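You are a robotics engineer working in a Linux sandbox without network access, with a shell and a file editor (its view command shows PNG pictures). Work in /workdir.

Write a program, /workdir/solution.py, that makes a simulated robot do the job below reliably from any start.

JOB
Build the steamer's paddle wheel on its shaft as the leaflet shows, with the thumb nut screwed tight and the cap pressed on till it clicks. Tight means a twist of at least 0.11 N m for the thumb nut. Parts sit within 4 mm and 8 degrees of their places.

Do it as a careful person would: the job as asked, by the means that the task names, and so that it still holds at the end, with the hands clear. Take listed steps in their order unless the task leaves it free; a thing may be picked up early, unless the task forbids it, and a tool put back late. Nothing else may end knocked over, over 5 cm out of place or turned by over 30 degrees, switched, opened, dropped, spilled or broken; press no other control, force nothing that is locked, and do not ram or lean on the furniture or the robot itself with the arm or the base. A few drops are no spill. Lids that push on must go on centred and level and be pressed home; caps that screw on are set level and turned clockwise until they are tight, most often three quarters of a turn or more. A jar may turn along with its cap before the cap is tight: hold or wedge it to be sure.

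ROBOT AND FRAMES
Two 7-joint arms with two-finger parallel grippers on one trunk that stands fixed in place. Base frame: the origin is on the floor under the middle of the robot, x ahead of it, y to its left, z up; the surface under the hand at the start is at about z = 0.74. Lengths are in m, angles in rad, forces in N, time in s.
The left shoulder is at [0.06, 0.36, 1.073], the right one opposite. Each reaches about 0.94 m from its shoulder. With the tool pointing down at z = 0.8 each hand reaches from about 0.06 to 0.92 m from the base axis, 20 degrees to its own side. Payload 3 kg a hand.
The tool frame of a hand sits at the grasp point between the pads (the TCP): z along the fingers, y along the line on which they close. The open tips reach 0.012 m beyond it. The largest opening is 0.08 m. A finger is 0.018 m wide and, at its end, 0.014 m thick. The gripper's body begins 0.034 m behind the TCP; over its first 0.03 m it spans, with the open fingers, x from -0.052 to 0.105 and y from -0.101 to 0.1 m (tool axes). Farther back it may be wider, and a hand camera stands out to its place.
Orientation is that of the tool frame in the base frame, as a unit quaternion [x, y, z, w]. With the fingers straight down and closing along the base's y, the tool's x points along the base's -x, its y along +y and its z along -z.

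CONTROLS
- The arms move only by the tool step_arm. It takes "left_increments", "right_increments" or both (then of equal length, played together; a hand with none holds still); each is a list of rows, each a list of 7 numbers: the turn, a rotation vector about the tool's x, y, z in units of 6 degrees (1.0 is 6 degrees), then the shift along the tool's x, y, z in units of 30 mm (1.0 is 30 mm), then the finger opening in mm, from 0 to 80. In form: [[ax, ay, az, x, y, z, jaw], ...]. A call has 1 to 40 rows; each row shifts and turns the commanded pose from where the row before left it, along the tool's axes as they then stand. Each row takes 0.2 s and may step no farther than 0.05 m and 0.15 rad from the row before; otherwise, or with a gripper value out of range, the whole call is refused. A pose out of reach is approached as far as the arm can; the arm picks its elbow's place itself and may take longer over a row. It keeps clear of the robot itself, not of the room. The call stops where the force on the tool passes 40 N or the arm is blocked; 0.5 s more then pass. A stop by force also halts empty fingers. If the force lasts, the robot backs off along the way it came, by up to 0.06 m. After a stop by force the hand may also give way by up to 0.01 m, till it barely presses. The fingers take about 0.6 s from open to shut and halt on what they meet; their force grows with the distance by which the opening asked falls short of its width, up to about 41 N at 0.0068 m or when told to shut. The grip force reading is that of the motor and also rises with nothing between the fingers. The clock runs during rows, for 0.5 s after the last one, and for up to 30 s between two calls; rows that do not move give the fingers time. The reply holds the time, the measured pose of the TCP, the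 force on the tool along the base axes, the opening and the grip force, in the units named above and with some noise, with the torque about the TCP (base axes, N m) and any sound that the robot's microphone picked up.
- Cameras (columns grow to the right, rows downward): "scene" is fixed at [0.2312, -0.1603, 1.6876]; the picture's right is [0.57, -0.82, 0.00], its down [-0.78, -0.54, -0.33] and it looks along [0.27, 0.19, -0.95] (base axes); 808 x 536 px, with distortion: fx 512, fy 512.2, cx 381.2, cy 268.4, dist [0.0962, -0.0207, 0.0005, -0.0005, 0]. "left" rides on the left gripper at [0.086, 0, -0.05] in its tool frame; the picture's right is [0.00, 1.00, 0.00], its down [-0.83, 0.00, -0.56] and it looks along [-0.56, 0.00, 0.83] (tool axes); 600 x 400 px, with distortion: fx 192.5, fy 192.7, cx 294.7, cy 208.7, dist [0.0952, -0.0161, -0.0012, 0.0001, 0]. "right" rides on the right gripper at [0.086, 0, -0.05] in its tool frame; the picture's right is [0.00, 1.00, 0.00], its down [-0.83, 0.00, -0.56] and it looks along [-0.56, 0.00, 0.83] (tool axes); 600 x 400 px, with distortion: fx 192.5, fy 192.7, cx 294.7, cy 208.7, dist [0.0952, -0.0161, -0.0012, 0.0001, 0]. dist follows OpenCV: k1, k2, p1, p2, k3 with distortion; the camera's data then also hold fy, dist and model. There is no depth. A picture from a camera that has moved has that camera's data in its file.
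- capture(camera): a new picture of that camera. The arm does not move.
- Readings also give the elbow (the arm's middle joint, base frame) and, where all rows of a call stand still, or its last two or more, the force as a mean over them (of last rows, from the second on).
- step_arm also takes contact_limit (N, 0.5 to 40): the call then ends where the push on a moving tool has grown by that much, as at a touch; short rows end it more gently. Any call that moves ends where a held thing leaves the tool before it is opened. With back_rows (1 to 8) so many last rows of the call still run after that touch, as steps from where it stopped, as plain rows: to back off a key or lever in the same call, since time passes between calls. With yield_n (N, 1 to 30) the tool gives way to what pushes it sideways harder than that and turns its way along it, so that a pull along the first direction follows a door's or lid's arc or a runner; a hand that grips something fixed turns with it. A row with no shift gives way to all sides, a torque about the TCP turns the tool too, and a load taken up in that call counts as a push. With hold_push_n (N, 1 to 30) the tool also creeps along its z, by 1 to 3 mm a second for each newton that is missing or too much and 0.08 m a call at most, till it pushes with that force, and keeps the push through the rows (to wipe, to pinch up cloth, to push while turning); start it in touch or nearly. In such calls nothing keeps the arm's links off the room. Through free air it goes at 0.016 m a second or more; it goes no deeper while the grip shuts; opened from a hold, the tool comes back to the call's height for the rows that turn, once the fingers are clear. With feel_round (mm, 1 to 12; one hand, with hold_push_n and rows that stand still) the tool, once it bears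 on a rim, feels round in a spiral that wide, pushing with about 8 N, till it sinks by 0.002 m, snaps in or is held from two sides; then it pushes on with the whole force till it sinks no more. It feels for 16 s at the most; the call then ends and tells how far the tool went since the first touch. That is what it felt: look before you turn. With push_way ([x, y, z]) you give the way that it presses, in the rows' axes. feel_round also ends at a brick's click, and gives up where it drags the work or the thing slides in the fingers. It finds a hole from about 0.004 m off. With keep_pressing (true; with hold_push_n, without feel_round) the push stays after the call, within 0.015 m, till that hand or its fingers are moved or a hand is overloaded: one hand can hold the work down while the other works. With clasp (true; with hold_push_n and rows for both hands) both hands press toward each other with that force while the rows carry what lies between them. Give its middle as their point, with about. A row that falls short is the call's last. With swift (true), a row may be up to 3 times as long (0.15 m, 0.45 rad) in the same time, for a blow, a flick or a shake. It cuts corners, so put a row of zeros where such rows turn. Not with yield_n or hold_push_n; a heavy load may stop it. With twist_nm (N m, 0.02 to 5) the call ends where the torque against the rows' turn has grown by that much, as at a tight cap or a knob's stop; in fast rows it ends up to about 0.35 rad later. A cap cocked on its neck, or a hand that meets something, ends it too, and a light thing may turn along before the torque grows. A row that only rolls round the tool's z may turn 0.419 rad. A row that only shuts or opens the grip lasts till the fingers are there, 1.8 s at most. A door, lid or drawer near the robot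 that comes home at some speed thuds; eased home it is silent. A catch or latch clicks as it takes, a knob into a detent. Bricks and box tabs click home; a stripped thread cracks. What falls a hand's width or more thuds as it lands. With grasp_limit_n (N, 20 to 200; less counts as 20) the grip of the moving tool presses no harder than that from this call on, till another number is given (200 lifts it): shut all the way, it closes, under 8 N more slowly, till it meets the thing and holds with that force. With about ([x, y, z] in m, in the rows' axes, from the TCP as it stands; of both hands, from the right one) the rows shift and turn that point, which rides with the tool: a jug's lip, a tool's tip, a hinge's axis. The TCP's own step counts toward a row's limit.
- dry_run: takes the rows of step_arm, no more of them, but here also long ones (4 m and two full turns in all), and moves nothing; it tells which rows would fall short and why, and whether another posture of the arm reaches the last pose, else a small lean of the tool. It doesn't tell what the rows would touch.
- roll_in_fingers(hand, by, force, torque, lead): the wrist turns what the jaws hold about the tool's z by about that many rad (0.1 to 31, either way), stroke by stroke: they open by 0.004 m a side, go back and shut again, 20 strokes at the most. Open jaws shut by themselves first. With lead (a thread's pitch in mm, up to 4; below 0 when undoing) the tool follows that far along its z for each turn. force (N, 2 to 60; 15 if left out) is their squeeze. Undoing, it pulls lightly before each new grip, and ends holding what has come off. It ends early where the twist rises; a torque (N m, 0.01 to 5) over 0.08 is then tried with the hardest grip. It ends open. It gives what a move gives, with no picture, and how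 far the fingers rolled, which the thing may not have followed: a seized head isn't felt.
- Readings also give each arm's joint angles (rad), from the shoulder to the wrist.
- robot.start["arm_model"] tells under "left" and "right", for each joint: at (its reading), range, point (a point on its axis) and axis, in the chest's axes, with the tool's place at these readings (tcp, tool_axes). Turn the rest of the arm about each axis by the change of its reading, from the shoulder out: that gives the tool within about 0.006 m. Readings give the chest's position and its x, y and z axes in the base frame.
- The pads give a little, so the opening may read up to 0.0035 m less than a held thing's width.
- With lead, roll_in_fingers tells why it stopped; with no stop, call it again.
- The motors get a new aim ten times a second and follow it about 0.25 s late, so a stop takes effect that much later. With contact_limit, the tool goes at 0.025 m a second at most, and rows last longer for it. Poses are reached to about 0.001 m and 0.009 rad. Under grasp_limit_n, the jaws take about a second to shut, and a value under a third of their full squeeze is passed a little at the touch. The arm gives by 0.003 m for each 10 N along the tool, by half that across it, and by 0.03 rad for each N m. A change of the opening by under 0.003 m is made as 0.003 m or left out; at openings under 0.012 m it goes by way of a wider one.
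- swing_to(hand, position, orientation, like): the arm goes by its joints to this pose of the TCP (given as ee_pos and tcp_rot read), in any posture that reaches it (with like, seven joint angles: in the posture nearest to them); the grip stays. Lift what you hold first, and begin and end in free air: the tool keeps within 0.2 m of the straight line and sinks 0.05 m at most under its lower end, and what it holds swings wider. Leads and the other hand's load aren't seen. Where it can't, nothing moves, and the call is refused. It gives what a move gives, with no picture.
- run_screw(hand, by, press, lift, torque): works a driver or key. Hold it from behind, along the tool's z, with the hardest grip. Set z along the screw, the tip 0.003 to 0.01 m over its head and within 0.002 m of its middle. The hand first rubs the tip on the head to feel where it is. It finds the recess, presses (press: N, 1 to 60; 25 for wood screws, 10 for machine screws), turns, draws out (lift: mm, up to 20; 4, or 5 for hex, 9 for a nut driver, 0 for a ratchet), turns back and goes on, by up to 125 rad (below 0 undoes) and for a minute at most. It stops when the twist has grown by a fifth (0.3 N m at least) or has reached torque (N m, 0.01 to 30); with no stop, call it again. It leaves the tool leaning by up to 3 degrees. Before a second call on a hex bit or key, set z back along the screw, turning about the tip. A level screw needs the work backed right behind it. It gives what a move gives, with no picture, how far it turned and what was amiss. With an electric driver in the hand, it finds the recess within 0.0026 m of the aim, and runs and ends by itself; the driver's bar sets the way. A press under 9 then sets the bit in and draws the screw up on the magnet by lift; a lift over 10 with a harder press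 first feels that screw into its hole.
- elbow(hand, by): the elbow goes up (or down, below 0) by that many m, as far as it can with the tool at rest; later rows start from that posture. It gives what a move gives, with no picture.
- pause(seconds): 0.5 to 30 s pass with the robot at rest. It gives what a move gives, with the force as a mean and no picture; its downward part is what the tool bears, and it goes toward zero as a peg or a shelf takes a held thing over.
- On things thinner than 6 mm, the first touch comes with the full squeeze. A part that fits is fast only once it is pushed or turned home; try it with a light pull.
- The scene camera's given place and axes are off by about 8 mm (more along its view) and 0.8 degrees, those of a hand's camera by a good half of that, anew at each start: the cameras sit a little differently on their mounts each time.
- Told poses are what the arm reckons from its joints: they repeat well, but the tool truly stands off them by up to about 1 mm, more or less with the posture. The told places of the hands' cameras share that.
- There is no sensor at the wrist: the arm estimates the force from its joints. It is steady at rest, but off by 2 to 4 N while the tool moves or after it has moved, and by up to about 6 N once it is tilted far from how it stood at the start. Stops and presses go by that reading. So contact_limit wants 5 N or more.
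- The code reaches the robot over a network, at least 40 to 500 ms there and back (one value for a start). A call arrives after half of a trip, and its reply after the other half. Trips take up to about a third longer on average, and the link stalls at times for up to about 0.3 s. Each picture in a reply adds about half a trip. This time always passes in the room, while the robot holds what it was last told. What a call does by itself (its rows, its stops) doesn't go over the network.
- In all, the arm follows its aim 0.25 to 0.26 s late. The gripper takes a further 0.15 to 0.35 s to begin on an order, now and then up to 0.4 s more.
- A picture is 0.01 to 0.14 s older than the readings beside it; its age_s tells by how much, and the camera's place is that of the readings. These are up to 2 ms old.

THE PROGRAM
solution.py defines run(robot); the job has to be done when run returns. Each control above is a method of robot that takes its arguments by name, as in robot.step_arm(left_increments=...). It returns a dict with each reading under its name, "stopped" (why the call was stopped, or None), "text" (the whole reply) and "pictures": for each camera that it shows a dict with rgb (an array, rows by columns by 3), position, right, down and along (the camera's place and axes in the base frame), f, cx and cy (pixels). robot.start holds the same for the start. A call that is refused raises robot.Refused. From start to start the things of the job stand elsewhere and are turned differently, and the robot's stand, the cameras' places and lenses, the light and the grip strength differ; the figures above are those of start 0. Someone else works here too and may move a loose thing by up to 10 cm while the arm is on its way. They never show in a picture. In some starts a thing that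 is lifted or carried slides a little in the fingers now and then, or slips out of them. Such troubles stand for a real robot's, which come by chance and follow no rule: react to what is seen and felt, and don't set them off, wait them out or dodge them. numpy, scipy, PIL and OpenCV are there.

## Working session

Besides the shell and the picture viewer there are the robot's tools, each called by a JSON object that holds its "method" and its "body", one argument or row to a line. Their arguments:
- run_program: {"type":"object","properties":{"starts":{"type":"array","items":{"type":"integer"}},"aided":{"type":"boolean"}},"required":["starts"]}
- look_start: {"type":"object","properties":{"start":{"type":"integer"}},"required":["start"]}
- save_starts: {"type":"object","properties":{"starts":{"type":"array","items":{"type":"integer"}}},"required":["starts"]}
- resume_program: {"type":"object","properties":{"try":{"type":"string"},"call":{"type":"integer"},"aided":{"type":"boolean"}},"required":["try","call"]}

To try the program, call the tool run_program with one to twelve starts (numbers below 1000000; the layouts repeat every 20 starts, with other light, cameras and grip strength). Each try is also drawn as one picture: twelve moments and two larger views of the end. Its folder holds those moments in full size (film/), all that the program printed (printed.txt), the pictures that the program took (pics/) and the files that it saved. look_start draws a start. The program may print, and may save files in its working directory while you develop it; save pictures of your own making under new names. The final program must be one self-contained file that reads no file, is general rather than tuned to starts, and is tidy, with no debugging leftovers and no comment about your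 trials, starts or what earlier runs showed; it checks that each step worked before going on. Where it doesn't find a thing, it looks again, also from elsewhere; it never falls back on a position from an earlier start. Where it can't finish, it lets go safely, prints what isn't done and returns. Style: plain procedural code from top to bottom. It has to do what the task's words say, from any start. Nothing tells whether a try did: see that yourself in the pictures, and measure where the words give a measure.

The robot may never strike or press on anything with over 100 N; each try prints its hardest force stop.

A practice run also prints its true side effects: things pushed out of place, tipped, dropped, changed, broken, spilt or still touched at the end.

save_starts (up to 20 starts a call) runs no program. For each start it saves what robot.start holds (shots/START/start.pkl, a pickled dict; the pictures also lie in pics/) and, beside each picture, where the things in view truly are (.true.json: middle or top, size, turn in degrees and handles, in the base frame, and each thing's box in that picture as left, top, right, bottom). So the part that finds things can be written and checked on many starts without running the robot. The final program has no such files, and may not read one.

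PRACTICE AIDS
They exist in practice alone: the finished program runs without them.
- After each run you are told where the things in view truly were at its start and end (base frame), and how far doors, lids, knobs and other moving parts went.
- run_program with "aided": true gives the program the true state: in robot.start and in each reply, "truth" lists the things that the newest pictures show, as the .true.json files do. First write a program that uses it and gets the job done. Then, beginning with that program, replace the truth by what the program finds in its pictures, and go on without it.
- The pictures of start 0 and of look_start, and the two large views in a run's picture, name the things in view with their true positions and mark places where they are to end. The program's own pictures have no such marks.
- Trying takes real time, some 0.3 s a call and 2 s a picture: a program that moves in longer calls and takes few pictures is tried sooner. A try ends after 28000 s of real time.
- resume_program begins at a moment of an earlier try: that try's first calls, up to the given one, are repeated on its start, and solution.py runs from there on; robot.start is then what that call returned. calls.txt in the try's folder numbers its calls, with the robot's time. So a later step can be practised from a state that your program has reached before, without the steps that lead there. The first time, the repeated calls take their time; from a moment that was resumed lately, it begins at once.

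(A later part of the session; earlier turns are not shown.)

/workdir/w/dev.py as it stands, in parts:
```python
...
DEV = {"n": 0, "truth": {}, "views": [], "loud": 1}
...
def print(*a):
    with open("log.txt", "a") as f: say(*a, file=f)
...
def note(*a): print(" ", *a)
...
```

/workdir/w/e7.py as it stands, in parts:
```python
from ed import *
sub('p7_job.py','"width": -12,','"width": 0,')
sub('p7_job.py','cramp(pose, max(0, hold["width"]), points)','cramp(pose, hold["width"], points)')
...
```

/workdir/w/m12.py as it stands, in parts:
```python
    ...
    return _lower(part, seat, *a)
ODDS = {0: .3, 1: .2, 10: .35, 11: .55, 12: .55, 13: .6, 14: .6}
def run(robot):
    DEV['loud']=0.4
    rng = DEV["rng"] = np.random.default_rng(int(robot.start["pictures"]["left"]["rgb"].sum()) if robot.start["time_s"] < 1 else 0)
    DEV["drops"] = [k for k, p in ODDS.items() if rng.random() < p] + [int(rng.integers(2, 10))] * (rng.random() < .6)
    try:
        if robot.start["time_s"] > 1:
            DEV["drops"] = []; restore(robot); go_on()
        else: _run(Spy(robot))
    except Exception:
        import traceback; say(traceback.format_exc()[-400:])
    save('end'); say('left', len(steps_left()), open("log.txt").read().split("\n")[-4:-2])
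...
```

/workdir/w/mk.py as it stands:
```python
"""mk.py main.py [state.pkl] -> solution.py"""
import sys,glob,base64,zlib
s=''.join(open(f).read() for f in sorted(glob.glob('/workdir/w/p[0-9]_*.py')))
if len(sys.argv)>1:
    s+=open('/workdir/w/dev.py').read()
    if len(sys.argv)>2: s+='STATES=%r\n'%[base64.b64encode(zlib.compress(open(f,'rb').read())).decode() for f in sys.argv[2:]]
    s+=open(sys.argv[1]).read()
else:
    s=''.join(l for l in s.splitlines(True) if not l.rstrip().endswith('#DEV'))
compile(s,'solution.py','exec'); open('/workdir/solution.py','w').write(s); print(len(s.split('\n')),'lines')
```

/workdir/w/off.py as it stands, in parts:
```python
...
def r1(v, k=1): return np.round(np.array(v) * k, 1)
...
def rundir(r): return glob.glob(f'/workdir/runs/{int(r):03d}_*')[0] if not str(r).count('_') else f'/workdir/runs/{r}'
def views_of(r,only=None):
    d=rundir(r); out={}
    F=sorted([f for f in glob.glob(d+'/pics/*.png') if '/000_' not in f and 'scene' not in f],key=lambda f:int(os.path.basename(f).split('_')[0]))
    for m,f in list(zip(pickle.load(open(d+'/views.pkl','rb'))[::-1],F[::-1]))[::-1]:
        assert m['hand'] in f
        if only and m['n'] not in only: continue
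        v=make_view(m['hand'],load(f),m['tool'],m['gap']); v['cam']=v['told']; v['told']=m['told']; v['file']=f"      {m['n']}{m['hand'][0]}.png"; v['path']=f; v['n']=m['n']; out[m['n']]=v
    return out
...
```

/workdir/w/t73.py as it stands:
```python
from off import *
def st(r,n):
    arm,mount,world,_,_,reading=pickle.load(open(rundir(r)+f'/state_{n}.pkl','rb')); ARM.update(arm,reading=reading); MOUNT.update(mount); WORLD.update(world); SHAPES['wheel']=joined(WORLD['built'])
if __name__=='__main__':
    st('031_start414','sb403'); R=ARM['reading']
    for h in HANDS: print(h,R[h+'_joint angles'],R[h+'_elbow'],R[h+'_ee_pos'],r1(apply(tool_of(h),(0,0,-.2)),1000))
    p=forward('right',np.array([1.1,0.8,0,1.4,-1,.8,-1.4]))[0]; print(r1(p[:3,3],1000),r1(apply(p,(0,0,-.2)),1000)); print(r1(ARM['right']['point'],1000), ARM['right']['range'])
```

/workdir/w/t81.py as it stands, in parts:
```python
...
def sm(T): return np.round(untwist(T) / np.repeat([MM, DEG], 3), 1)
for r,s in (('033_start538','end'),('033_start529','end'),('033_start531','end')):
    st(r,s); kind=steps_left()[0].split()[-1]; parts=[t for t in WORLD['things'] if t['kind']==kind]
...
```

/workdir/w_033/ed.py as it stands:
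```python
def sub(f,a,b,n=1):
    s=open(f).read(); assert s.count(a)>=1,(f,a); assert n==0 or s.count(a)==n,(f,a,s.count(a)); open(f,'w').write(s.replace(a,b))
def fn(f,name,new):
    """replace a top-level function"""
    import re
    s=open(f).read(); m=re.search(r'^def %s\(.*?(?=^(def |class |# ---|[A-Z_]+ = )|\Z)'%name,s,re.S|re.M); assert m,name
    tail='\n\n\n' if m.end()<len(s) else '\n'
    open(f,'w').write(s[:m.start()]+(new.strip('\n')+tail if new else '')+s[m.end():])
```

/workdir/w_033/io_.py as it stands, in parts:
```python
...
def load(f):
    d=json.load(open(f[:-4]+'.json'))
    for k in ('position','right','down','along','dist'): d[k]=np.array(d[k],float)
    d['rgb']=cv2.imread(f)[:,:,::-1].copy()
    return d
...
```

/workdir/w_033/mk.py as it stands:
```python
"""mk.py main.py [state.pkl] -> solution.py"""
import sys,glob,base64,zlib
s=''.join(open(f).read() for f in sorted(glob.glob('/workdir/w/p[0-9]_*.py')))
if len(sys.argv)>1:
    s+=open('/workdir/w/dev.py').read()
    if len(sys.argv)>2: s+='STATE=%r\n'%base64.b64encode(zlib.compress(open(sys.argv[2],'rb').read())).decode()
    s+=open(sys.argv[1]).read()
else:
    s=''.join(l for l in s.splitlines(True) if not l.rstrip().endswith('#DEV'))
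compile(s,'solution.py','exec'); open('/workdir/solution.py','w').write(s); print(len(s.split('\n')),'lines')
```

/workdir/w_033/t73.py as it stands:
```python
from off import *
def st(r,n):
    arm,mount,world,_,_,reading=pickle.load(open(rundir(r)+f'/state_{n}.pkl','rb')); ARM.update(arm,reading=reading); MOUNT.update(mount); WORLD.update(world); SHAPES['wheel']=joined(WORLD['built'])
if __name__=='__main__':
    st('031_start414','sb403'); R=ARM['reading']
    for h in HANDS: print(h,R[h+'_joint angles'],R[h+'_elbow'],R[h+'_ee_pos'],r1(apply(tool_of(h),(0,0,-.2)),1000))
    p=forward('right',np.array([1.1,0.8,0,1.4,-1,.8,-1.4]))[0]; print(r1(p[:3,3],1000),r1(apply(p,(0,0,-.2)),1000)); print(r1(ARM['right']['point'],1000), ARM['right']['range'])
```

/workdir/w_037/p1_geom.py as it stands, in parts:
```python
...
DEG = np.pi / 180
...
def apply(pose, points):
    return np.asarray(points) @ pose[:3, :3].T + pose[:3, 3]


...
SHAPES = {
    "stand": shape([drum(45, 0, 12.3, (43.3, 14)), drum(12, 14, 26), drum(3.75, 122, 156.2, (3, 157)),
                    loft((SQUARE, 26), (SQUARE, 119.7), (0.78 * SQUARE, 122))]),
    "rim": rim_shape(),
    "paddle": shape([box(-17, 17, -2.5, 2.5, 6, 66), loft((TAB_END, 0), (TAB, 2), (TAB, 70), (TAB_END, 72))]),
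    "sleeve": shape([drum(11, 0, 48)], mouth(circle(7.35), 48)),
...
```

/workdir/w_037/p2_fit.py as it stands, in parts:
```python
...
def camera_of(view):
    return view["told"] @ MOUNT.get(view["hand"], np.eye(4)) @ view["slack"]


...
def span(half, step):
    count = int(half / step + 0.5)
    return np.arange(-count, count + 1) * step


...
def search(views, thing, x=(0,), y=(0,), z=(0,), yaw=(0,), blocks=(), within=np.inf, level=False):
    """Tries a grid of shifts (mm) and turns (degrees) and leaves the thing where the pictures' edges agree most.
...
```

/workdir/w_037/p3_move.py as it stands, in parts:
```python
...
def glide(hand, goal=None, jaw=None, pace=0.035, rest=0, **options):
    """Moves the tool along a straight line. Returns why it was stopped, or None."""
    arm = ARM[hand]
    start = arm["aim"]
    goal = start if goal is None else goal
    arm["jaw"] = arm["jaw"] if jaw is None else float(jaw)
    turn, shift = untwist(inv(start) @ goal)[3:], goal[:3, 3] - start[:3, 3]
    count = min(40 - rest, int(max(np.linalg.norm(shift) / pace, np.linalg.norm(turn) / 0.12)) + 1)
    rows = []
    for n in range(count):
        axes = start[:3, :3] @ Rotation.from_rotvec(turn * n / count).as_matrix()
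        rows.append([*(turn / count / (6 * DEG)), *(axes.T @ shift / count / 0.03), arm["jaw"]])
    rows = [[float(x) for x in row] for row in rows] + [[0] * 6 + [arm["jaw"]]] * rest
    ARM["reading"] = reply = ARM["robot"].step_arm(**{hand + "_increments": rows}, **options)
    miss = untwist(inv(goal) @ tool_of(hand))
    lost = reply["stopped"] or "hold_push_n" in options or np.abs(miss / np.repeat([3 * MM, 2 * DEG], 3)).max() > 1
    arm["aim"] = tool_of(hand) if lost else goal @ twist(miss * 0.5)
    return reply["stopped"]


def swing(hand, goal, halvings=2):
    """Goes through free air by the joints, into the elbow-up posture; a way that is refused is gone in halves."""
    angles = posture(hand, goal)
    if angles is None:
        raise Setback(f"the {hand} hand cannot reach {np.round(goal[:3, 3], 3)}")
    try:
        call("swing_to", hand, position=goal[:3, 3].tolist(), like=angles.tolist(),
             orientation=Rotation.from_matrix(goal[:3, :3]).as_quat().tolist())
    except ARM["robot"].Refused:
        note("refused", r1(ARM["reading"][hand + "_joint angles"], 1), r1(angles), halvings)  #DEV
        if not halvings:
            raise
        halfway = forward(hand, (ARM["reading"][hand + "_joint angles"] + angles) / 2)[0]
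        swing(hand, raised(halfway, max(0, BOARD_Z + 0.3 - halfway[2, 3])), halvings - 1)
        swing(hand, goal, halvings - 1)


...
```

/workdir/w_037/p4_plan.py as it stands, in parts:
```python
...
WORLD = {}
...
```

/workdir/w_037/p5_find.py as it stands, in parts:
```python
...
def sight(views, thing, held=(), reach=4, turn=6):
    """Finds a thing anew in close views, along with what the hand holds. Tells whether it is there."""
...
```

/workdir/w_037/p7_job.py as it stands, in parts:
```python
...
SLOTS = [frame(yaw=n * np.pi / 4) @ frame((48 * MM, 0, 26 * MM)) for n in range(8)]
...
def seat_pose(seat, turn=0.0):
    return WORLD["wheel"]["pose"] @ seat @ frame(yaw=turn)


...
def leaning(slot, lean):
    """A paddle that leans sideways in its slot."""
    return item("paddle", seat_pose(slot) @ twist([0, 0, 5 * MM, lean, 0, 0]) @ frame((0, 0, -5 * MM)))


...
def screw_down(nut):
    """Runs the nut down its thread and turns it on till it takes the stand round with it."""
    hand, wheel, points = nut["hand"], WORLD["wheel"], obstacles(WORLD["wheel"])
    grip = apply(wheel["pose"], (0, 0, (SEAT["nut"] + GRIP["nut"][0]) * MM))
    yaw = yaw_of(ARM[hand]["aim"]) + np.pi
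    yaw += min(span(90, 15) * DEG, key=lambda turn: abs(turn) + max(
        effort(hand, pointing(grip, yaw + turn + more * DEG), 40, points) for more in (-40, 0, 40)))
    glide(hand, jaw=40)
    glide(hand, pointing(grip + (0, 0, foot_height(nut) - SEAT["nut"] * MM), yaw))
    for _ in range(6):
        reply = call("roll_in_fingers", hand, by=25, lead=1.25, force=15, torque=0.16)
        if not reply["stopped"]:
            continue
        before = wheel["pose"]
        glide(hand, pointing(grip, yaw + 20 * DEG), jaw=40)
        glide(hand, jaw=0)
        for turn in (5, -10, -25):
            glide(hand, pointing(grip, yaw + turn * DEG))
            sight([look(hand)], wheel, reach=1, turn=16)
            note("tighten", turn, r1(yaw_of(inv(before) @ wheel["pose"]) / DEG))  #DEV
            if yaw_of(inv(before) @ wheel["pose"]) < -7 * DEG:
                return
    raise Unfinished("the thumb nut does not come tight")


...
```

View /workdir/runs/037_start607/film.png

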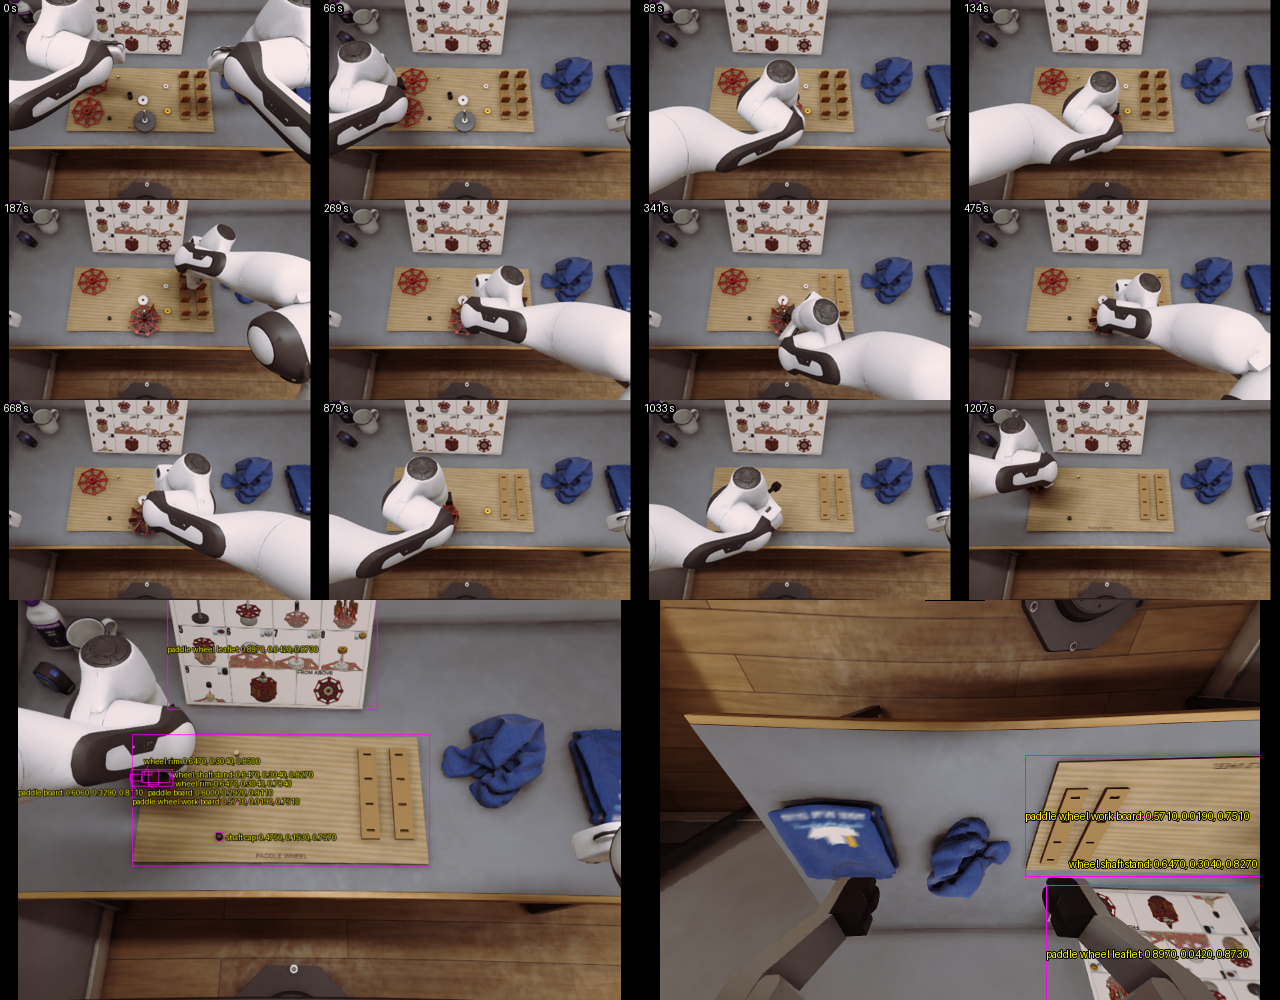

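```bash
cd /workdir/runs/037_start607; awk '{print $1,$2,$4}' calls.txt | sed -n '330,530p' | sed 's/step_arm/s/;s/capture/C/;s/swing_to/W/;s/roll_in_fingers/ROLL/' | tr '\n' ';' | cut -c1-3000; ls pics | grep png | tr '\n' ' ' | tail -c 900
```

```text
330 590.9 C;331 600.3 W;332 603.7 s;333 604.0 C;334 606.8 s;335 608.6 s;336 609.5 s;337 610.7 s;338 612.3 s;339 613.8 s;340 615.1 s;341 619.3 W;342 620.7 s;343 620.8 C;344 623.6 W;345 624.5 s;346 624.6 C;347 634.3 W;348 637.7 s;349 637.8 C;350 640.4 s;351 642.5 s;352 643.3 s;353 644.4 s;354 646.2 s;355 647.6 s;356 649.0 s;357 653.1 W;358 654.6 s;359 654.8 C;360 657.6 W;361 658.5 s;362 658.6 C;363 668.0 W;364 671.4 s;365 671.5 C;366 674.2 s;367 676.0 s;368 676.9 s;369 678.1 s;370 679.7 s;371 681.3 s;372 682.7 s;373 686.8 W;374 688.3 s;375 688.4 C;376 691.2 W;377 692.0 s;378 692.2 C;379 701.0 W;380 704.4 s;381 704.6 C;382 707.2 s;383 709.0 s;384 709.9 s;385 711.1 s;386 712.5 s;387 714.0 s;388 715.4 s;389 719.5 W;390 720.9 s;391 721.0 C;392 723.7 W;393 724.6 s;394 724.7 C;395 733.9 W;396 734.7 s;397 737.2 W;398 742.9 s;399 743.0 C;400 745.3 s;401 746.8 s;402 746.9 C;403 748.4 s;404 749.6 s;405 751.1 s;406 752.8 W;407 753.7 s;408 753.8 C;409 757.0 s;410 757.1 C;411 760.0 s;412 768.3 s;413 769.3 s;414 770.5 s;415 770.7 C;416 778.9 s;417 780.3 W;418 781.6 s;419 781.8 C;420 786.7 s;421 788.0 s;422 789.2 s;423 791.0 s;424 792.9 s;425 794.4 s;426 795.4 s;427 796.6 s;428 796.9 C;429 803.4 W;430 809.1 s;431 809.3 C;432 811.3 s;433 812.8 s;434 812.9 C;435 814.8 s;436 816.0 s;437 817.6 s;438 819.2 W;439 820.1 s;440 820.2 C;441 824.1 s;442 824.3 C;443 826.6 s;444 833.4 s;445 835.4 s;446 836.5 s;447 837.7 s;448 837.9 C;449 840.5 s;450 844.1 W;451 850.0 s;452 850.2 C;453 852.3 s;454 853.7 s;455 853.9 C;456 855.2 s;457 856.5 s;458 858.0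 s;459 860.5 W;460 861.3 s;461 861.4 C;462 865.5 s;463 865.7 C;464 867.8 s;465 873.7 s;466 874.9 s;467 876.2 s;468 876.3 C;469 879.1 s;470 880.9 W;471 886.6 s;472 886.8 C;473 888.8 s;474 890.2 s;475 890.4 C;476 891.8 s;477 893.0 s;478 894.6 s;479 896.5 W;480 897.3 s;481 897.5 C;482 901.7 s;483 901.8 C;484 904.0 s;485 907.6 s;486 909.4 s;487 910.2 s;488 973.3 ROLL;489 1033.2 ROLL;490 1066.3 ROLL;491 1068.2 s;492 1069.5 s;493 1070.7 s;494 1070.8 C;495 1077.5 s;496 1077.7 C;497 1084.4 s;498 1084.5 C;499 1101.4 ROLL;500 1103.8 s;501 1105.0 s;502 1106.2 s;503 1106.4 C;504 1113.7 s;505 1113.8 C;506 1121.2 s;507 1121.3 C;508 1138.8 ROLL;509 1141.0 s;510 1142.2 s;511 1143.5 s;512 1143.6 C;513 1150.4 s;514 1150.6 C;515 1157.4 s;516 1157.5 C;517 1174.2 ROLL;518 1176.2 s;519 1177.5 s;520 1178.8 s;521 1178.9 C;522 1185.5 s;523 1185.6 C;524 1192.2 s;525 1192.3 C;526 1199.6 s;527 1201.3 W;528 1206.1 s;529 1207.0 s;
ight.png 272_right.png 276_right.png 279_right.png 286_right.png 288_right.png 290_right.png 295_right.png 300_right.png 303_right.png 306_right.png 317_right.png 320_right.png 324_right.png 334_right.png 337_right.png 341_right.png 351_right.png 354_right.png 358_right.png 368_right.png 371_right.png 375_right.png 385_right.png 388_right.png 392_right.png 402_right.png 405_right.png 409_right.png 419_right.png 422_right.png 426_right.png 436_right.png 439_right.png 445_left.png 448_left.png 454_left.png 456_left.png 461_left.png 465_left.png 475_left.png 478_left.png 481_left.png 487_left.png 489_left.png 496_left.png 500_left.png 503_left.png 509_left.png 511_left.png 516_left.png 521_left.png 524_left.png 530_left.png 532_left.png 545_left.png 547_left.png 549_left.png 555_left.png 557_left.png 559_left.png 564_left.png 566_left.png 568_left.png 574_left.png 576_left.png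 578_left.png 
```

```bash
cd /workdir/w; cat > pf.py <<'E'
"""pf.py run file-number ... : pictures by file number"""
import sys,glob,cv2,numpy as np
ims=[]
for a in sys.argv[2:]:
    f=glob.glob(f'/workdir/runs/{sys.argv[1]}/pics/{int(a):03d}_*t.png')[0]; im=cv2.resize(cv2.imread(f)[40:360,90:510],None,fx=1.2,fy=1.2,interpolation=cv2.INTER_CUBIC); cv2.putText(im,a,(5,20),0,0.6,(0,255,0)); ims.append(im)
ims+=[ims[0]*0]*(-len(ims)%3)
cv2.imwrite('a.png',np.vstack([np.hstack(ims[i:i+3]) for i in range(0,len(ims),3)]))
E
python3 pf.py 037_start607 532 545 547 549 555 557 559 564 568
```

```text
(no output)
```

View /workdir/w/a.png

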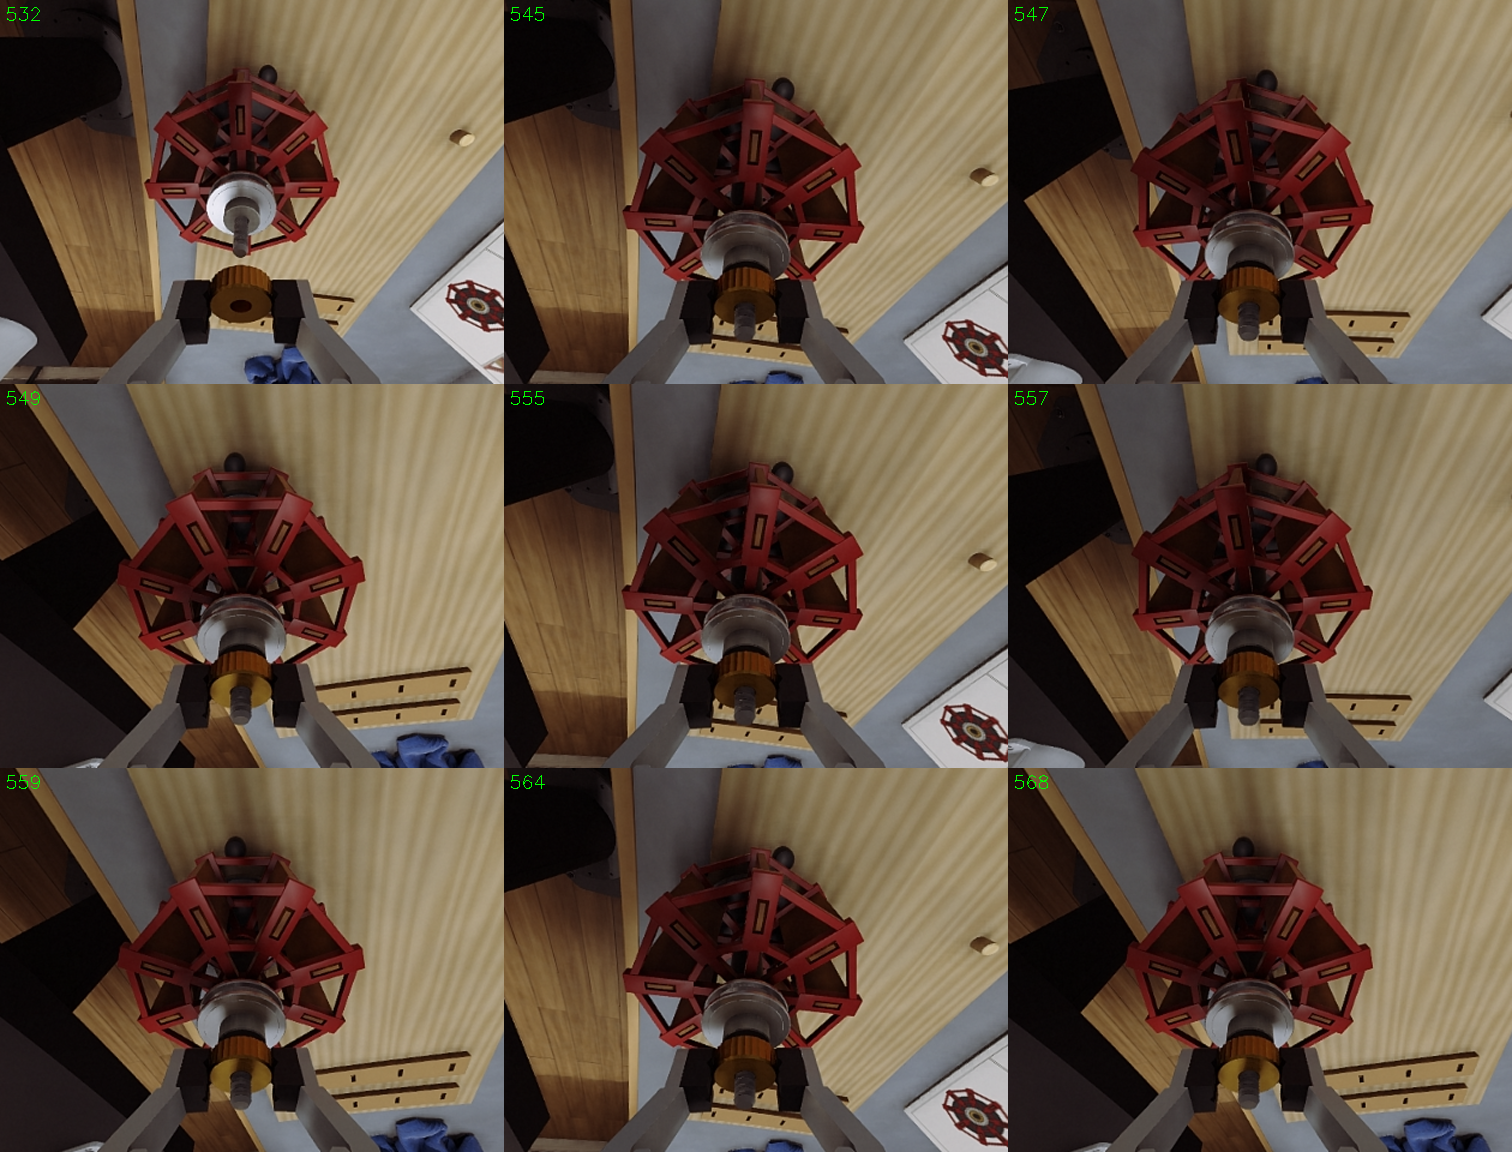

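```bash
cd /workdir/w; cat ../runs/037_start607/pics/545_left.json; cat io_.py; python3 - <<'E'
import sys,glob,cv2,numpy as np,json
ims=[]
for a in (545,547,549,555,557,559,564,566,568,574,576,578):
    f=glob.glob(f'/workdir/runs/037_start607/pics/{a}_*t.png')[0]; j=json.load(open(f[:-3]+'json')); print(a,np.round(j['position'],4),np.round(np.degrees(np.arctan2(j['right'][1],j['right'][0])),1), np.round(j['along'],3))
    im=cv2.imread(f)[215:335,235:350]; im=cv2.resize((255*(im/255.)**0.6).astype('uint8'),None,fx=3.3,fy=3.3,interpolation=cv2.INTER_CUBIC); cv2.putText(im,str(a),(5,20),0,0.6,(0,255,0)); ims.append(im)
cv2.imwrite('a.png',np.vstack([np.hstack(ims[i:i+3]) for i in range(0,6,3)]))
E
grep -h -A12 "roll_in_fingers" ../runs/036_start529/log.txt | cut -c1-330 | head -14
```

```text
{"position": [0.441, 0.1763, 0.9486], "right": [0.9668, 0.2553, 0.0012], "down": [0.2106, -0.8, 0.5619], "along": [0.1444, -0.543, -0.8273], "f": 192.5, "cx": 294.7, "cy": 208.7, "fy": 192.7, "dist": [0.0952, -0.0161, -0.0012, 0.0001, 0], "model": "radial", "age_s": 0.036}import cv2, json, numpy as np
def load(f):
    d=json.load(open(f[:-4]+'.json'))
    for k in ('position','right','down','along','dist'): d[k]=np.array(d[k],float)
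    d['rgb']=cv2.imread(f)[:,:,::-1].copy()
    return d
def proj(d,P):
    R=np.array([d['right'],d['down'],d['along']]); Q=(P-d['position'])@R.T
    K=np.array([[d['f'],0,d['cx']],[0,d['fy'],d['cy']],[0,0,1]])
    return cv2.projectPoints(Q.reshape(-1,3),np.zeros(3),np.zeros(3),K,d['dist'])[0].reshape(P.shape[:-1]+(2,))
def rect(d,c,u,v,half,res):
    g=np.arange(-half,half,res); a,b=np.meshgrid(g,g)
    P=np.array(c)+a[...,None]*np.array(u)+b[...,None]*np.array(v)
    m=proj(d,P).astype(np.float32)
    return cv2.remap(d['rgb'],m[...,0],m[...,1],cv2.INTER_CUBIC)
545 [0.441  0.1763 0.9486] 14.8 [ 0.144 -0.543 -0.827]
547 [0.4637 0.1795 0.9485] 0.1 [-0.    -0.562 -0.827]
549 [0.4867 0.1764 0.9486] -15.6 [-0.15  -0.541 -0.828]
555 [0.4414 0.1769 0.9485] 15.0 [ 0.147 -0.544 -0.826]
557 [0.4642 0.1798 0.9484] -0.4 [-0.003 -0.563 -0.827]
559 [0.4863 0.1768 0.9485] -15.4 [-0.148 -0.542 -0.827]
564 [0.4413 0.1767 0.9487] 14.8 [ 0.142 -0.543 -0.828]
566 [0.4638 0.1787 0.9488] -0.3 [-0.002 -0.56  -0.828]
568 [0.4864 0.1765 0.9489] -15.3 [-0.147 -0.54  -0.828]
574 [0.4411 0.1764 0.949 ] 14.9 [ 0.145 -0.541 -0.828]
576 [0.464  0.1791 0.949 ] -0.5 [-0.004 -0.56  -0.829]
578 [0.4862 0.177  0.9484] -15.3 [-0.148 -0.545 -0.825]
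#630 t1439 roll_in_fingers l {'by': 25, 'lead': 1.25, 'force': 15, 'torque': 0.16} p[501.7  58.1 906.2] F[0.3 0.4 0.5] Tz0.05 gap40.3 gf0  fingers rolled: 18.326 strokes: 7
#631 t1503 roll_in_fingers l {'by': 25, 'lead': 1.25, 'force': 15, 'torque': 0.16} p[501.7  57.7 903. ] F[-0.3  1.   0.3] Tz-0.10 gap39.3 gf0  fingers rolled: 16.232 strokes: 6
#632 t1530 roll_in_fingers l {'by': 25, 'lead': 1.25, 'force': 15, 'torque': 0.16} p[501.8  57.8 902.7] F[-0.3  0.9  0.9] Tz-0.05 gap39.3 gf0 the twist at the wrist rose to the torque asked for fingers rolled: 2.566 strokes: 3 stopped: the twist at the wrist rose to the torque asked for
  TRUTH #636 paddle at [544.  35. 811.] off [-3.4 -6.5 -0.9] tilt 0
  TRUTH #636 paddle at [460.  81. 811.] off [ 3.   7.  -0.9] tilt 0
  TRUTH #636 paddle at [515.  12. 811.] off [-7.7 -2.3 -0.9] tilt 0
  TRUTH #636 paddle at [548.  71. 811.] off [ 2.4 -7.2 -0.9] tilt 180
  TRUTH #636 paddle at [489. 105. 811.] off [ 7.3  3.8 -0.9] tilt 0
  TRUTH #636 paddle at [525. 100. 811.] off [ 6.6 -2.9 -0.9] tilt 0
  TRUTH #636 paddle at [456.  45. 811.] off [-2.8  7.7 -0.9] tilt 0
  TRUTH #636 paddle at [479.  17. 811.] off [-7.   4.4 -0.9] tilt 0
  tighten 5 -9.4
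  on wheel [-0.2  0.3  1.  -0.5  0.1  0.1] 82.8
== saved 14 at call 639 t1546
```

View /workdir/w/a.png

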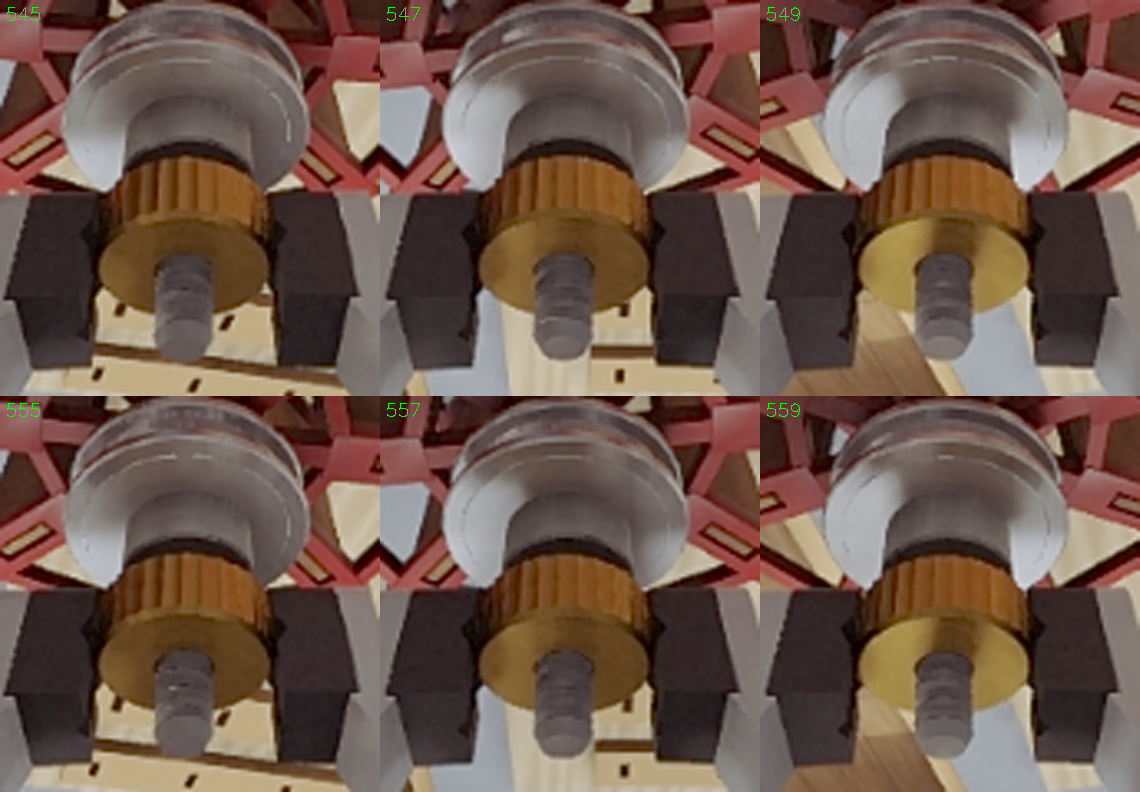

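```bash
cd /workdir/runs; for d in 03[0-6]_* 02[89]_*; do [ -f $d/log.txt ] || continue; t=$(grep "tighten" $d/log.txt | awk '{print $3}' | tr '\n' ' '); [ -z "$t" ] && continue; h=$(grep -m1 roll_in $d/log.txt | awk '{print $4}'); g=$(grep "step_arm $h .*gap2[45]\.[0-9] gf[0-9][0-9]" $d/log.txt | tail -1 | grep -o "gf[0-9]*"); echo "${d:0:3}/${d:9} $h $g : $t"; done | column -c 200
```

```text
bash: column: command not found
```

```bash
cd /workdir/runs; for d in 03[0-6]_* 02[89]_*; do [ -f $d/log.txt ] || continue; t=$(grep "tighten" $d/log.txt | awk '{print $3}' | tr '\n' ' '); [ -z "$t" ] && continue; h=$(grep -m1 roll_in $d/log.txt | awk '{print $4}'); g=$(grep "step_arm $h .*gap2[45]\.[0-9] gf[0-9][0-9]" $d/log.txt | tail -1 | grep -o "gf[0-9]*"); echo "${d:0:3}/${d:9} $h $g : $t"; done | sort -k3 | tr '\n' '|'
```

```text
031/419 l gf21 : -0.3 -0.3 -0.4 -11.3 |031/420 r gf21 : -0.7 -4.8 -16.6 |031/415 l gf21 : -17.5 |035/538 r gf21 : -4.4 -5.7 -6.4 -15.6 |033/524 l gf23 : -4.0 -18.4 |031/422 l gf23 : -6.4 -18.2 |031/416 r gf24 : -0.2 -7.7 |031/412 l gf24 : -1.0 -1.1 -1.3 -1.3 -1.6 -1.6 -2.1 -12.7 |033/522 r gf26 : -1.9 -14.8 |031/418 l gf28 : -3.8 -17.1 |033/533 r gf34 : -11.6 |033/530 l gf35 : -13.1 |033/526 l gf36 : -6.7 -20.9 |031/424 r gf38 : -12.3 |033/532 l gf39 : -14.5 |031/413 r gf40 : -5.6 -18.6 |036/529 l gf43 : -9.4 |031/425 r gf44 : -12.3 |028/403 r gf44 : -8.6 |
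```

```bash
cd /workdir/runs; grep -A22 -m1 "roll_in" 035_start538/log.txt | grep -v TRUTH | sed 's/stops so far: 1, the hardest at 40 N//' | cut -c1-230; grep -h "roll_in\|tighten" 031_start412/log.txt 031_start419/log.txt | sed 's/{.*}//; s/the twist at the wrist rose to the torque asked for/TW/g' | cut -c1-150; grep -l "twist" */log.txt | head -0; grep -h -B3 -A3 "twist now\|twist \[" 0*/log.txt | head -40 | cut -c1-150
```

```text
#539 t1187 roll_in_fingers r {'by': 25, 'lead': 1.25, 'force': 15, 'torque': 0.16} p[549.8  33.7 901.6] F[-0.4  1.  -2.5] Tz0.01 gap40.3 gf0   fingers rolled: 18.675 strokes: 7
#540 t1246 roll_in_fingers r {'by': 25, 'lead': 1.25, 'force': 15, 'torque': 0.16} p[550.2  33.4 897.7] F[-0.2  0.5 -1.5] Tz-0.17 gap39.6 gf0   fingers rolled: 15.533 strokes: 6
#541 t1279 roll_in_fingers r {'by': 25, 'lead': 1.25, 'force': 15, 'torque': 0.16} p[550.4  33.  896.8] F[ 0.6  1.2 -0.6] Tz-0.20 gap39.6 gf0 the twist at the wrist rose to the torque asked for  fingers rolled: 3.229 strokes: 4 st
#542 t1280 step_arm r {} p[549.8  33.  898.6] F[ 0.6  1.9 -1.8] Tz-0.03 gap39.6 gf0  
#543 t1282 step_arm r {} p[550.3  33.1 898.8] F[ 2.4  2.4 -0.8] Tz-0.02 gap25.9 gf21  
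#544 t1283 step_arm r {} p[549.8  32.9 898.7] F[ 0.9  2.6 -1.6] Tz0.15 gap25.6 gf21  
  tighten 5 -4.4
#546 t1289 step_arm r {} p[549.5  32.8 898.6] F[ 1.   2.  -0.9] Tz-0.20 gap25.2 gf21  
  tighten -10 -5.7
#548 t1295 step_arm r {} p[549.9  33.5 898.7] F[ 0.4  1.7 -1.5] Tz-0.01 gap25.9 gf21  
  tighten -25 -6.4
#550 t1312 roll_in_fingers r {'by': 25, 'lead': 1.25, 'force': 15, 'torque': 0.16} p[550.3  33.2 898.8] F[ 0.4  1.2 -2. ] Tz0.07 gap40.3 gf0 the twist at the wrist rose to the torque asked for  fingers rolled: 0.297 strokes: 2 sto
#551 t1315 step_arm r {} p[550.8  32.9 898.7] F[ 0.1  2.1 -0.9] Tz0.06 gap40.3 gf0  
#552 t1316 step_arm r {} p[549.4  33.4 898.5] F[-2.   1.7 -1.3] Tz-0.07 gap25.9 gf21  
#553 t1318 step_arm r {} p[550.3  32.7 898. ] F[-1.6  0.  -1.4] Tz0.07 gap25.9 gf21  
#371 t670 roll_in_fingers l  p[534.   31.3 905.4] F[1.1 0.2 0.4] Tz-0.12 gap40.2 gf0  fingers rolled: 19.024 strokes: 7
#372 t732 roll_in_fingers l  p[534.1  30.7 904.3] F[ 1.  -1.3  0.3] Tz-0.17 gap39.2 gf0  fingers rolled: 15.533 strokes: 6
#373 t765 roll_in_fingers l  p[533.8  30.7 904.5] F[ 0.4 -1.4  0. ] Tz-0.20 gap39.4 gf0 TW fingers rolled: 3.211 strokes: 4 stopped: TW
  tighten 5 -1.0
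  tighten -10 -1.1
  tighten -25 -1.3
#382 t796 roll_in_fingers l  p[533.9  30.8 898.3] F[ 0.1 -0.9  0.7] Tz-0.11 gap40.5 gf0 TW fingers rolled: 0.035 strokes: 2 stopped: TW
  tighten 5 -1.3
  tighten -10 -1.6
  tighten -25 -1.6
#391 t829 roll_in_fingers l  p[534.3  31.4 898.2] F[-0.5 -1.2  0.1] Tz-0.02 gap40.5 gf0 TW fingers rolled: 0.035 strokes: 2 stopped: TW
  tighten 5 -2.1
  tighten -10 -12.7
#377 t722 roll_in_fingers l  p[563.9 166.6 901.9] F[-1.8 -0.4 -0.8] Tz0.10 gap39.4 gf0  fingers rolled: 18.326 strokes: 7
#378 t781 roll_in_fingers l  p[563.3 166.8 900.3] F[-1.8  0.7  0.2] Tz0.00 gap39.4 gf0  fingers rolled: 16.232 strokes: 6
#379 t806 roll_in_fingers l  p[562.7 166.8 899.9] F[-3.  -0.5  0.7] Tz-0.07 gap39.5 gf0 TW fingers rolled: 2.601 strokes: 3 stopped: TW
  tighten 5 -0.3
  tighten -10 -0.3
  tighten -25 -0.4
#388 t842 roll_in_fingers l  p[563.4 166.9 897.4] F[-0.5  0.9 -2.5] Tz0.12 gap40.4 gf0 TW fingers rolled: 0.384 strokes: 2 stopped: TW
  tighten 5 -11.3
  TRUTH #368 paddle at [468.  15. 811.] off [ 1.4  7.3 -0.8] tilt 0
  TRUTH #368 paddle at [472. -21. 811.] off [-3.8  6.9 -0.8] tilt 0
  tighten 5 -8.6
  twist [6. 5.] [2. 3.]
  on wheel [-0.4  0.1  0.8 -0.4 -0.8  0.1] 82.8
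== saved 14 at call 376 t872
  move wheel right [ 29.1 -70.2   0. ] 0.0
```

```bash
cd /workdir/w; python3 pf.py 037_start607 317 320 324 334 337 341 351 354 358
```

```text
(no output)
```

View /workdir/w/a.png

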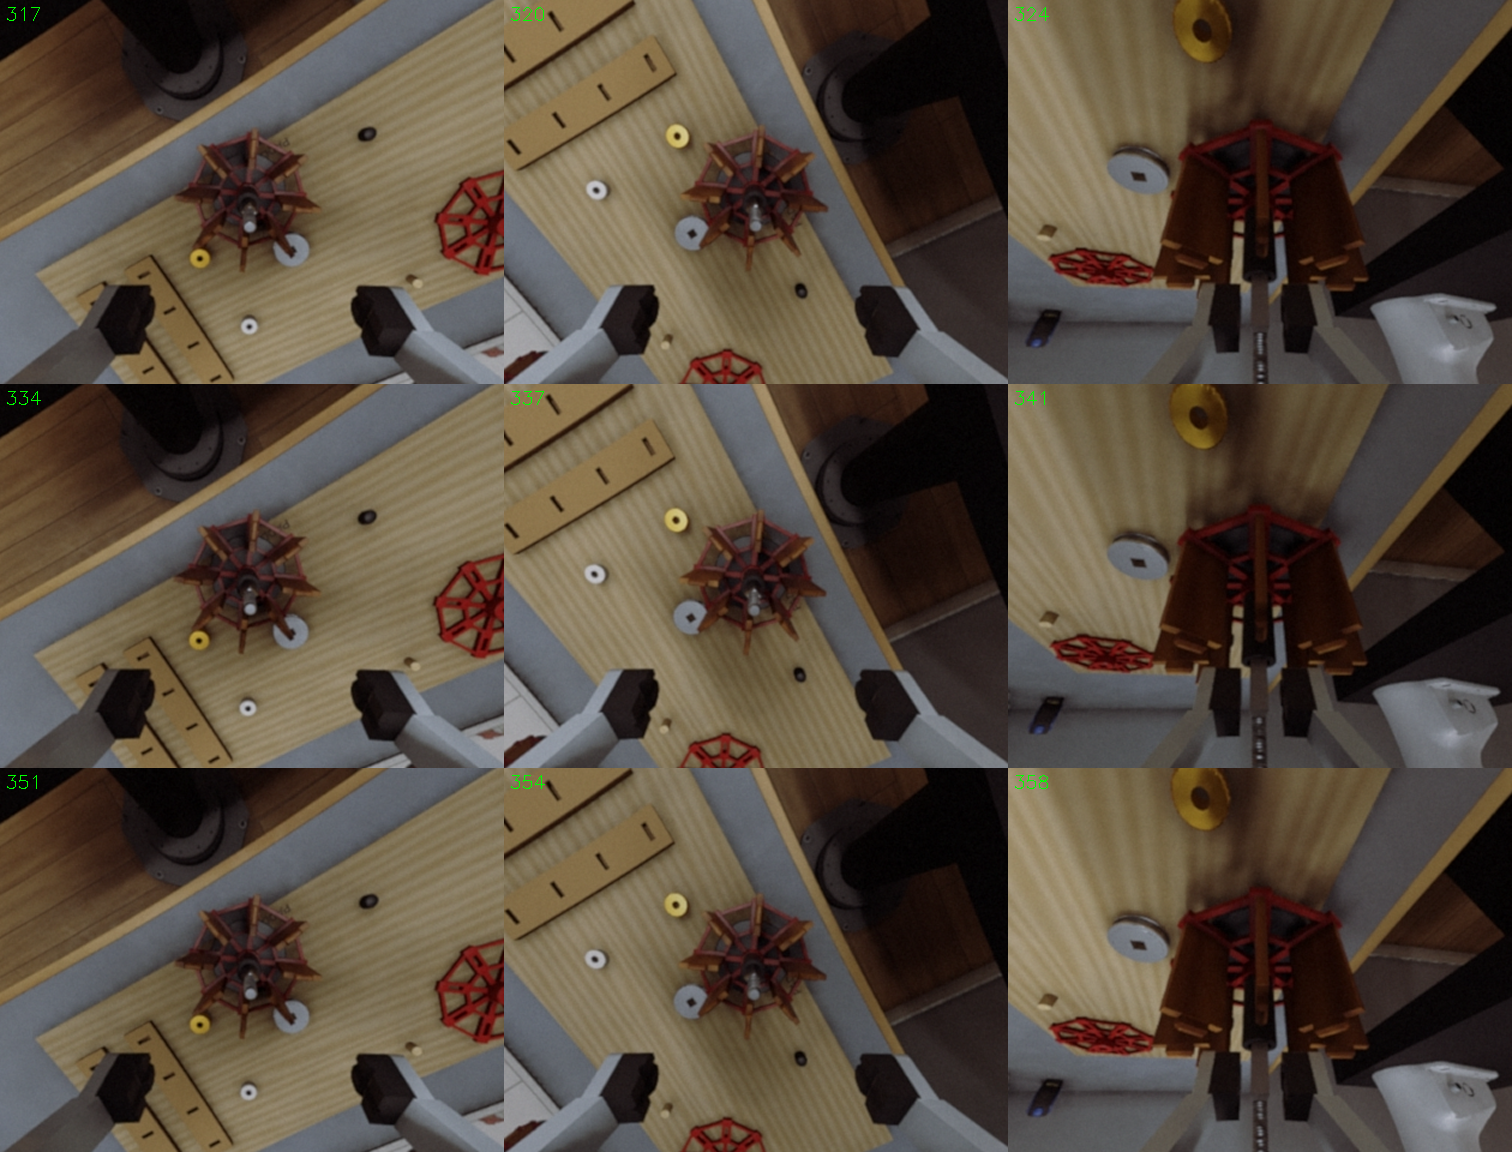

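```bash
cd /workdir/runs; for d in 03[0-6]_* 02[6-9]_*; do [ -f $d/log.txt ] || continue; grep "^  lean" $d/log.txt | awk -v d=${d:0:3}/${d:9} '{n++; if(min==""||$3<min)min=$3; if($2>4||$2<-4)b=b" "$2"("$3")"} END{if(n)print d,n,"min",min,b}'; done | sort -k4 -n | tr '\n' '|'; echo; for d in 037_*; do echo -n "$d $(wc -l < $d/calls.txt) "; done
```

```text
036/529 16 min 15.3 |033/522 16 min 16.5 |035/538 8 min 18.2 |028/403 8 min 19.5 |033/526 16 min 19.8 |031/413 8 min 20.5 |028/401 8 min 20.6 |033/533 17 min 20.6  -7.5(29.2) -7.5(23.0)|031/415 8 min 20.7 |031/412 8 min 20.8 |031/414 8 min 21.0 |033/524 8 min 21.7 |033/532 8 min 22.7 |031/420 8 min 23.1 |031/418 8 min 23.3 |031/419 8 min 23.5 |033/527 16 min 23.5 |031/424 17 min 23.6  7.5(26.4) 7.5(27.0)|031/425 8 min 23.7 |033/530 17 min 23.7  7.5(30.7) 7.5(23.7)|031/416 8 min 23.9 |033/523 17 min 24.5  -7.5(29.6) -7.5(27.0)|029/401 8 min 25.6 |033/531 8 min 26.0 |031/422 8 min 28.4 |
037_start600 389 037_start601 454 037_start602 471 037_start603 421 037_start604 422 037_start605 391 037_start606 408 037_start607 529 037_start608 403 037_start609 433 037_start610 391 037_start611 404 
```

```bash
cd /workdir/w; grep -h "^  lean" ../runs/036_start529/log.txt ../runs/033_start522/log.txt | awk '{printf "%s/%s ", $2,$3; if(NR%8==0)print ""}'; cat > t82.py <<'E'
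from t73 import *
for r,s,lo in (('033_start538','sb196',196),('033_start529','sb115',115),('033_start527','sb290',290),('033_start527','sb81',81),('033_start532','sb221',221)):
    st(r,s); ns=[v['n'] for v in pickle.load(open(rundir(r)+'/views.pkl','rb')) if v['n']>lo][:6]
    V=list(views_of(r,ns).values()); w=WORLD['wheel']
    V.sort(key=lambda v:np.linalg.norm(camera_of(v)[:3,3]-apply(w['pose'],(0,0,.09)))); V=V[:2]
    print(r,r1([np.linalg.norm(camera_of(v)[:3,3]-apply(w['pose'],(0,0,.09))) for v in V],1000),sight(V,w),end=' ')
    for slot in SLOTS:
        rest=[(k,x) for k,x in WORLD['built'] if not np.allclose(x,slot)]
        blocks=[(SHAPES[k],seat_pose(x)) for k,x in rest]; L=span(9,1.5)*DEG
        sc=[search(V,leaning(slot,l),blocks=blocks).max() for l in L]
        print(('IN' if len(rest)<len(WORLD['built']) else 'no')+f' {max(sc)*100:.0f}',end=', ')
    print()
E
python3 t82.py
```

```text
0.0/25.2 0.0/15.3 0.0/25.6 0.0/23.9 0.0/26.7 0.0/26.5 0.0/29.7 0.0/26.6 
0.0/24.2 0.0/15.8 0.0/25.9 0.0/24.8 0.0/25.5 0.0/26.7 0.0/30.4 0.0/27.0 
0.0/23.5 0.0/22.9 0.0/24.9 0.0/28.1 0.0/26.7 0.0/27.7 0.0/26.8 0.0/20.2 
0.0/20.4 0.0/18.5 0.0/19.2 0.0/24.2 0.0/23.4 0.0/22.1 0.0/23.2 0.0/16.5 
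033_start538 [209.4 230.2] True no 16, no 9, no 8, no 7, no 4, IN 25, IN 32, IN 31, 
033_start529 [283.1 286.6] True no 5, no 2, no -9, no -15, no 6, no 1, no 7, IN 40, 
033_start527 [201.6 233.2] True IN 31, IN 37, IN 37, no 8, IN 37, IN 42, IN 41, IN 41, 
033_start527 [282.4 284.4] True no 6, no 3, no 7, no 12, no -17, no -10, no -1, no 9, 
033_start532 [229.5 235. ] True no 8, no 10, no 1, IN 22, IN 22, IN 30, IN 39, IN 48, 
```

```bash
cd /workdir/w; python3 - <<'E'
from ed import *
sub('p7_job.py','''        stops, before = stops + (reply["fingers rolled"] < 1), wheel["pose"]
''','''        note([k for k in reply if not k.startswith(("left", "right"))])  #DEV
        stops, before = stops + (reply.get("fingers rolled", 0) < 1), wheel["pose"]
''')
sub('m12.py','ODDS = {0: .3, 1: .2, 10: .35, 11: .55, 12: .55, 13: .6, 14: .6}','ODDS = {0: .25, 1: .2, 10: .3, 11: .2, 12: .3, 13: .3, 14: .3}')
sub('m12.py','[int(rng.integers(2, 10))] * (rng.random() < .6)','[int(rng.integers(2, 6))] * (rng.random() < .7) + [int(rng.integers(6, 10))] * (rng.random() < .8)')
E
cat > t83.py <<'E'
from t73 import *
st('033_start522','10'); ns=[v['n'] for v in pickle.load(open(rundir('033_start522')+'/views.pkl','rb'))]
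import re
L=open(rundir('033_start522')+'/log.txt').read(); n=int(re.search(r'saved 10 at call (\d+)',L).group(1))
V=list(views_of('033_start522',[k for k in ns if k>n][:2]).values())
def view_from(*a): return V.pop(0)
print(doubtful_slots([]))
E
python3 t83.py; python3 mk.py m12.py
```

```text
2001 lines
Traceback (most recent call last):
  File "/workdir/w/t83.py", line 7, in <module>
    print(doubtful_slots([]))
          ~~~~~~~~~~~~~~^^^^
  File "<string>", line 480, in doubtful_slots
  File "<string>", line 104, in view_from
  File "<string>", line 106, in travel
  File "<string>", line 115, in glide
KeyError: 'robot'
```

```bash
cd /workdir/w; sed -i 's/^print(doubtful/import off; off.view_from=view_from; off.note=print\nprint(doubtful/' t83.py; python3 t83.py
```

```text
lean 0.0 23.5
lean 0.0 22.9
lean 0.0 24.9
lean 0.0 28.1
lean 0.0 26.7
lean 0.0 27.7
lean 0.0 26.8
lean 0.0 20.2
[]
```

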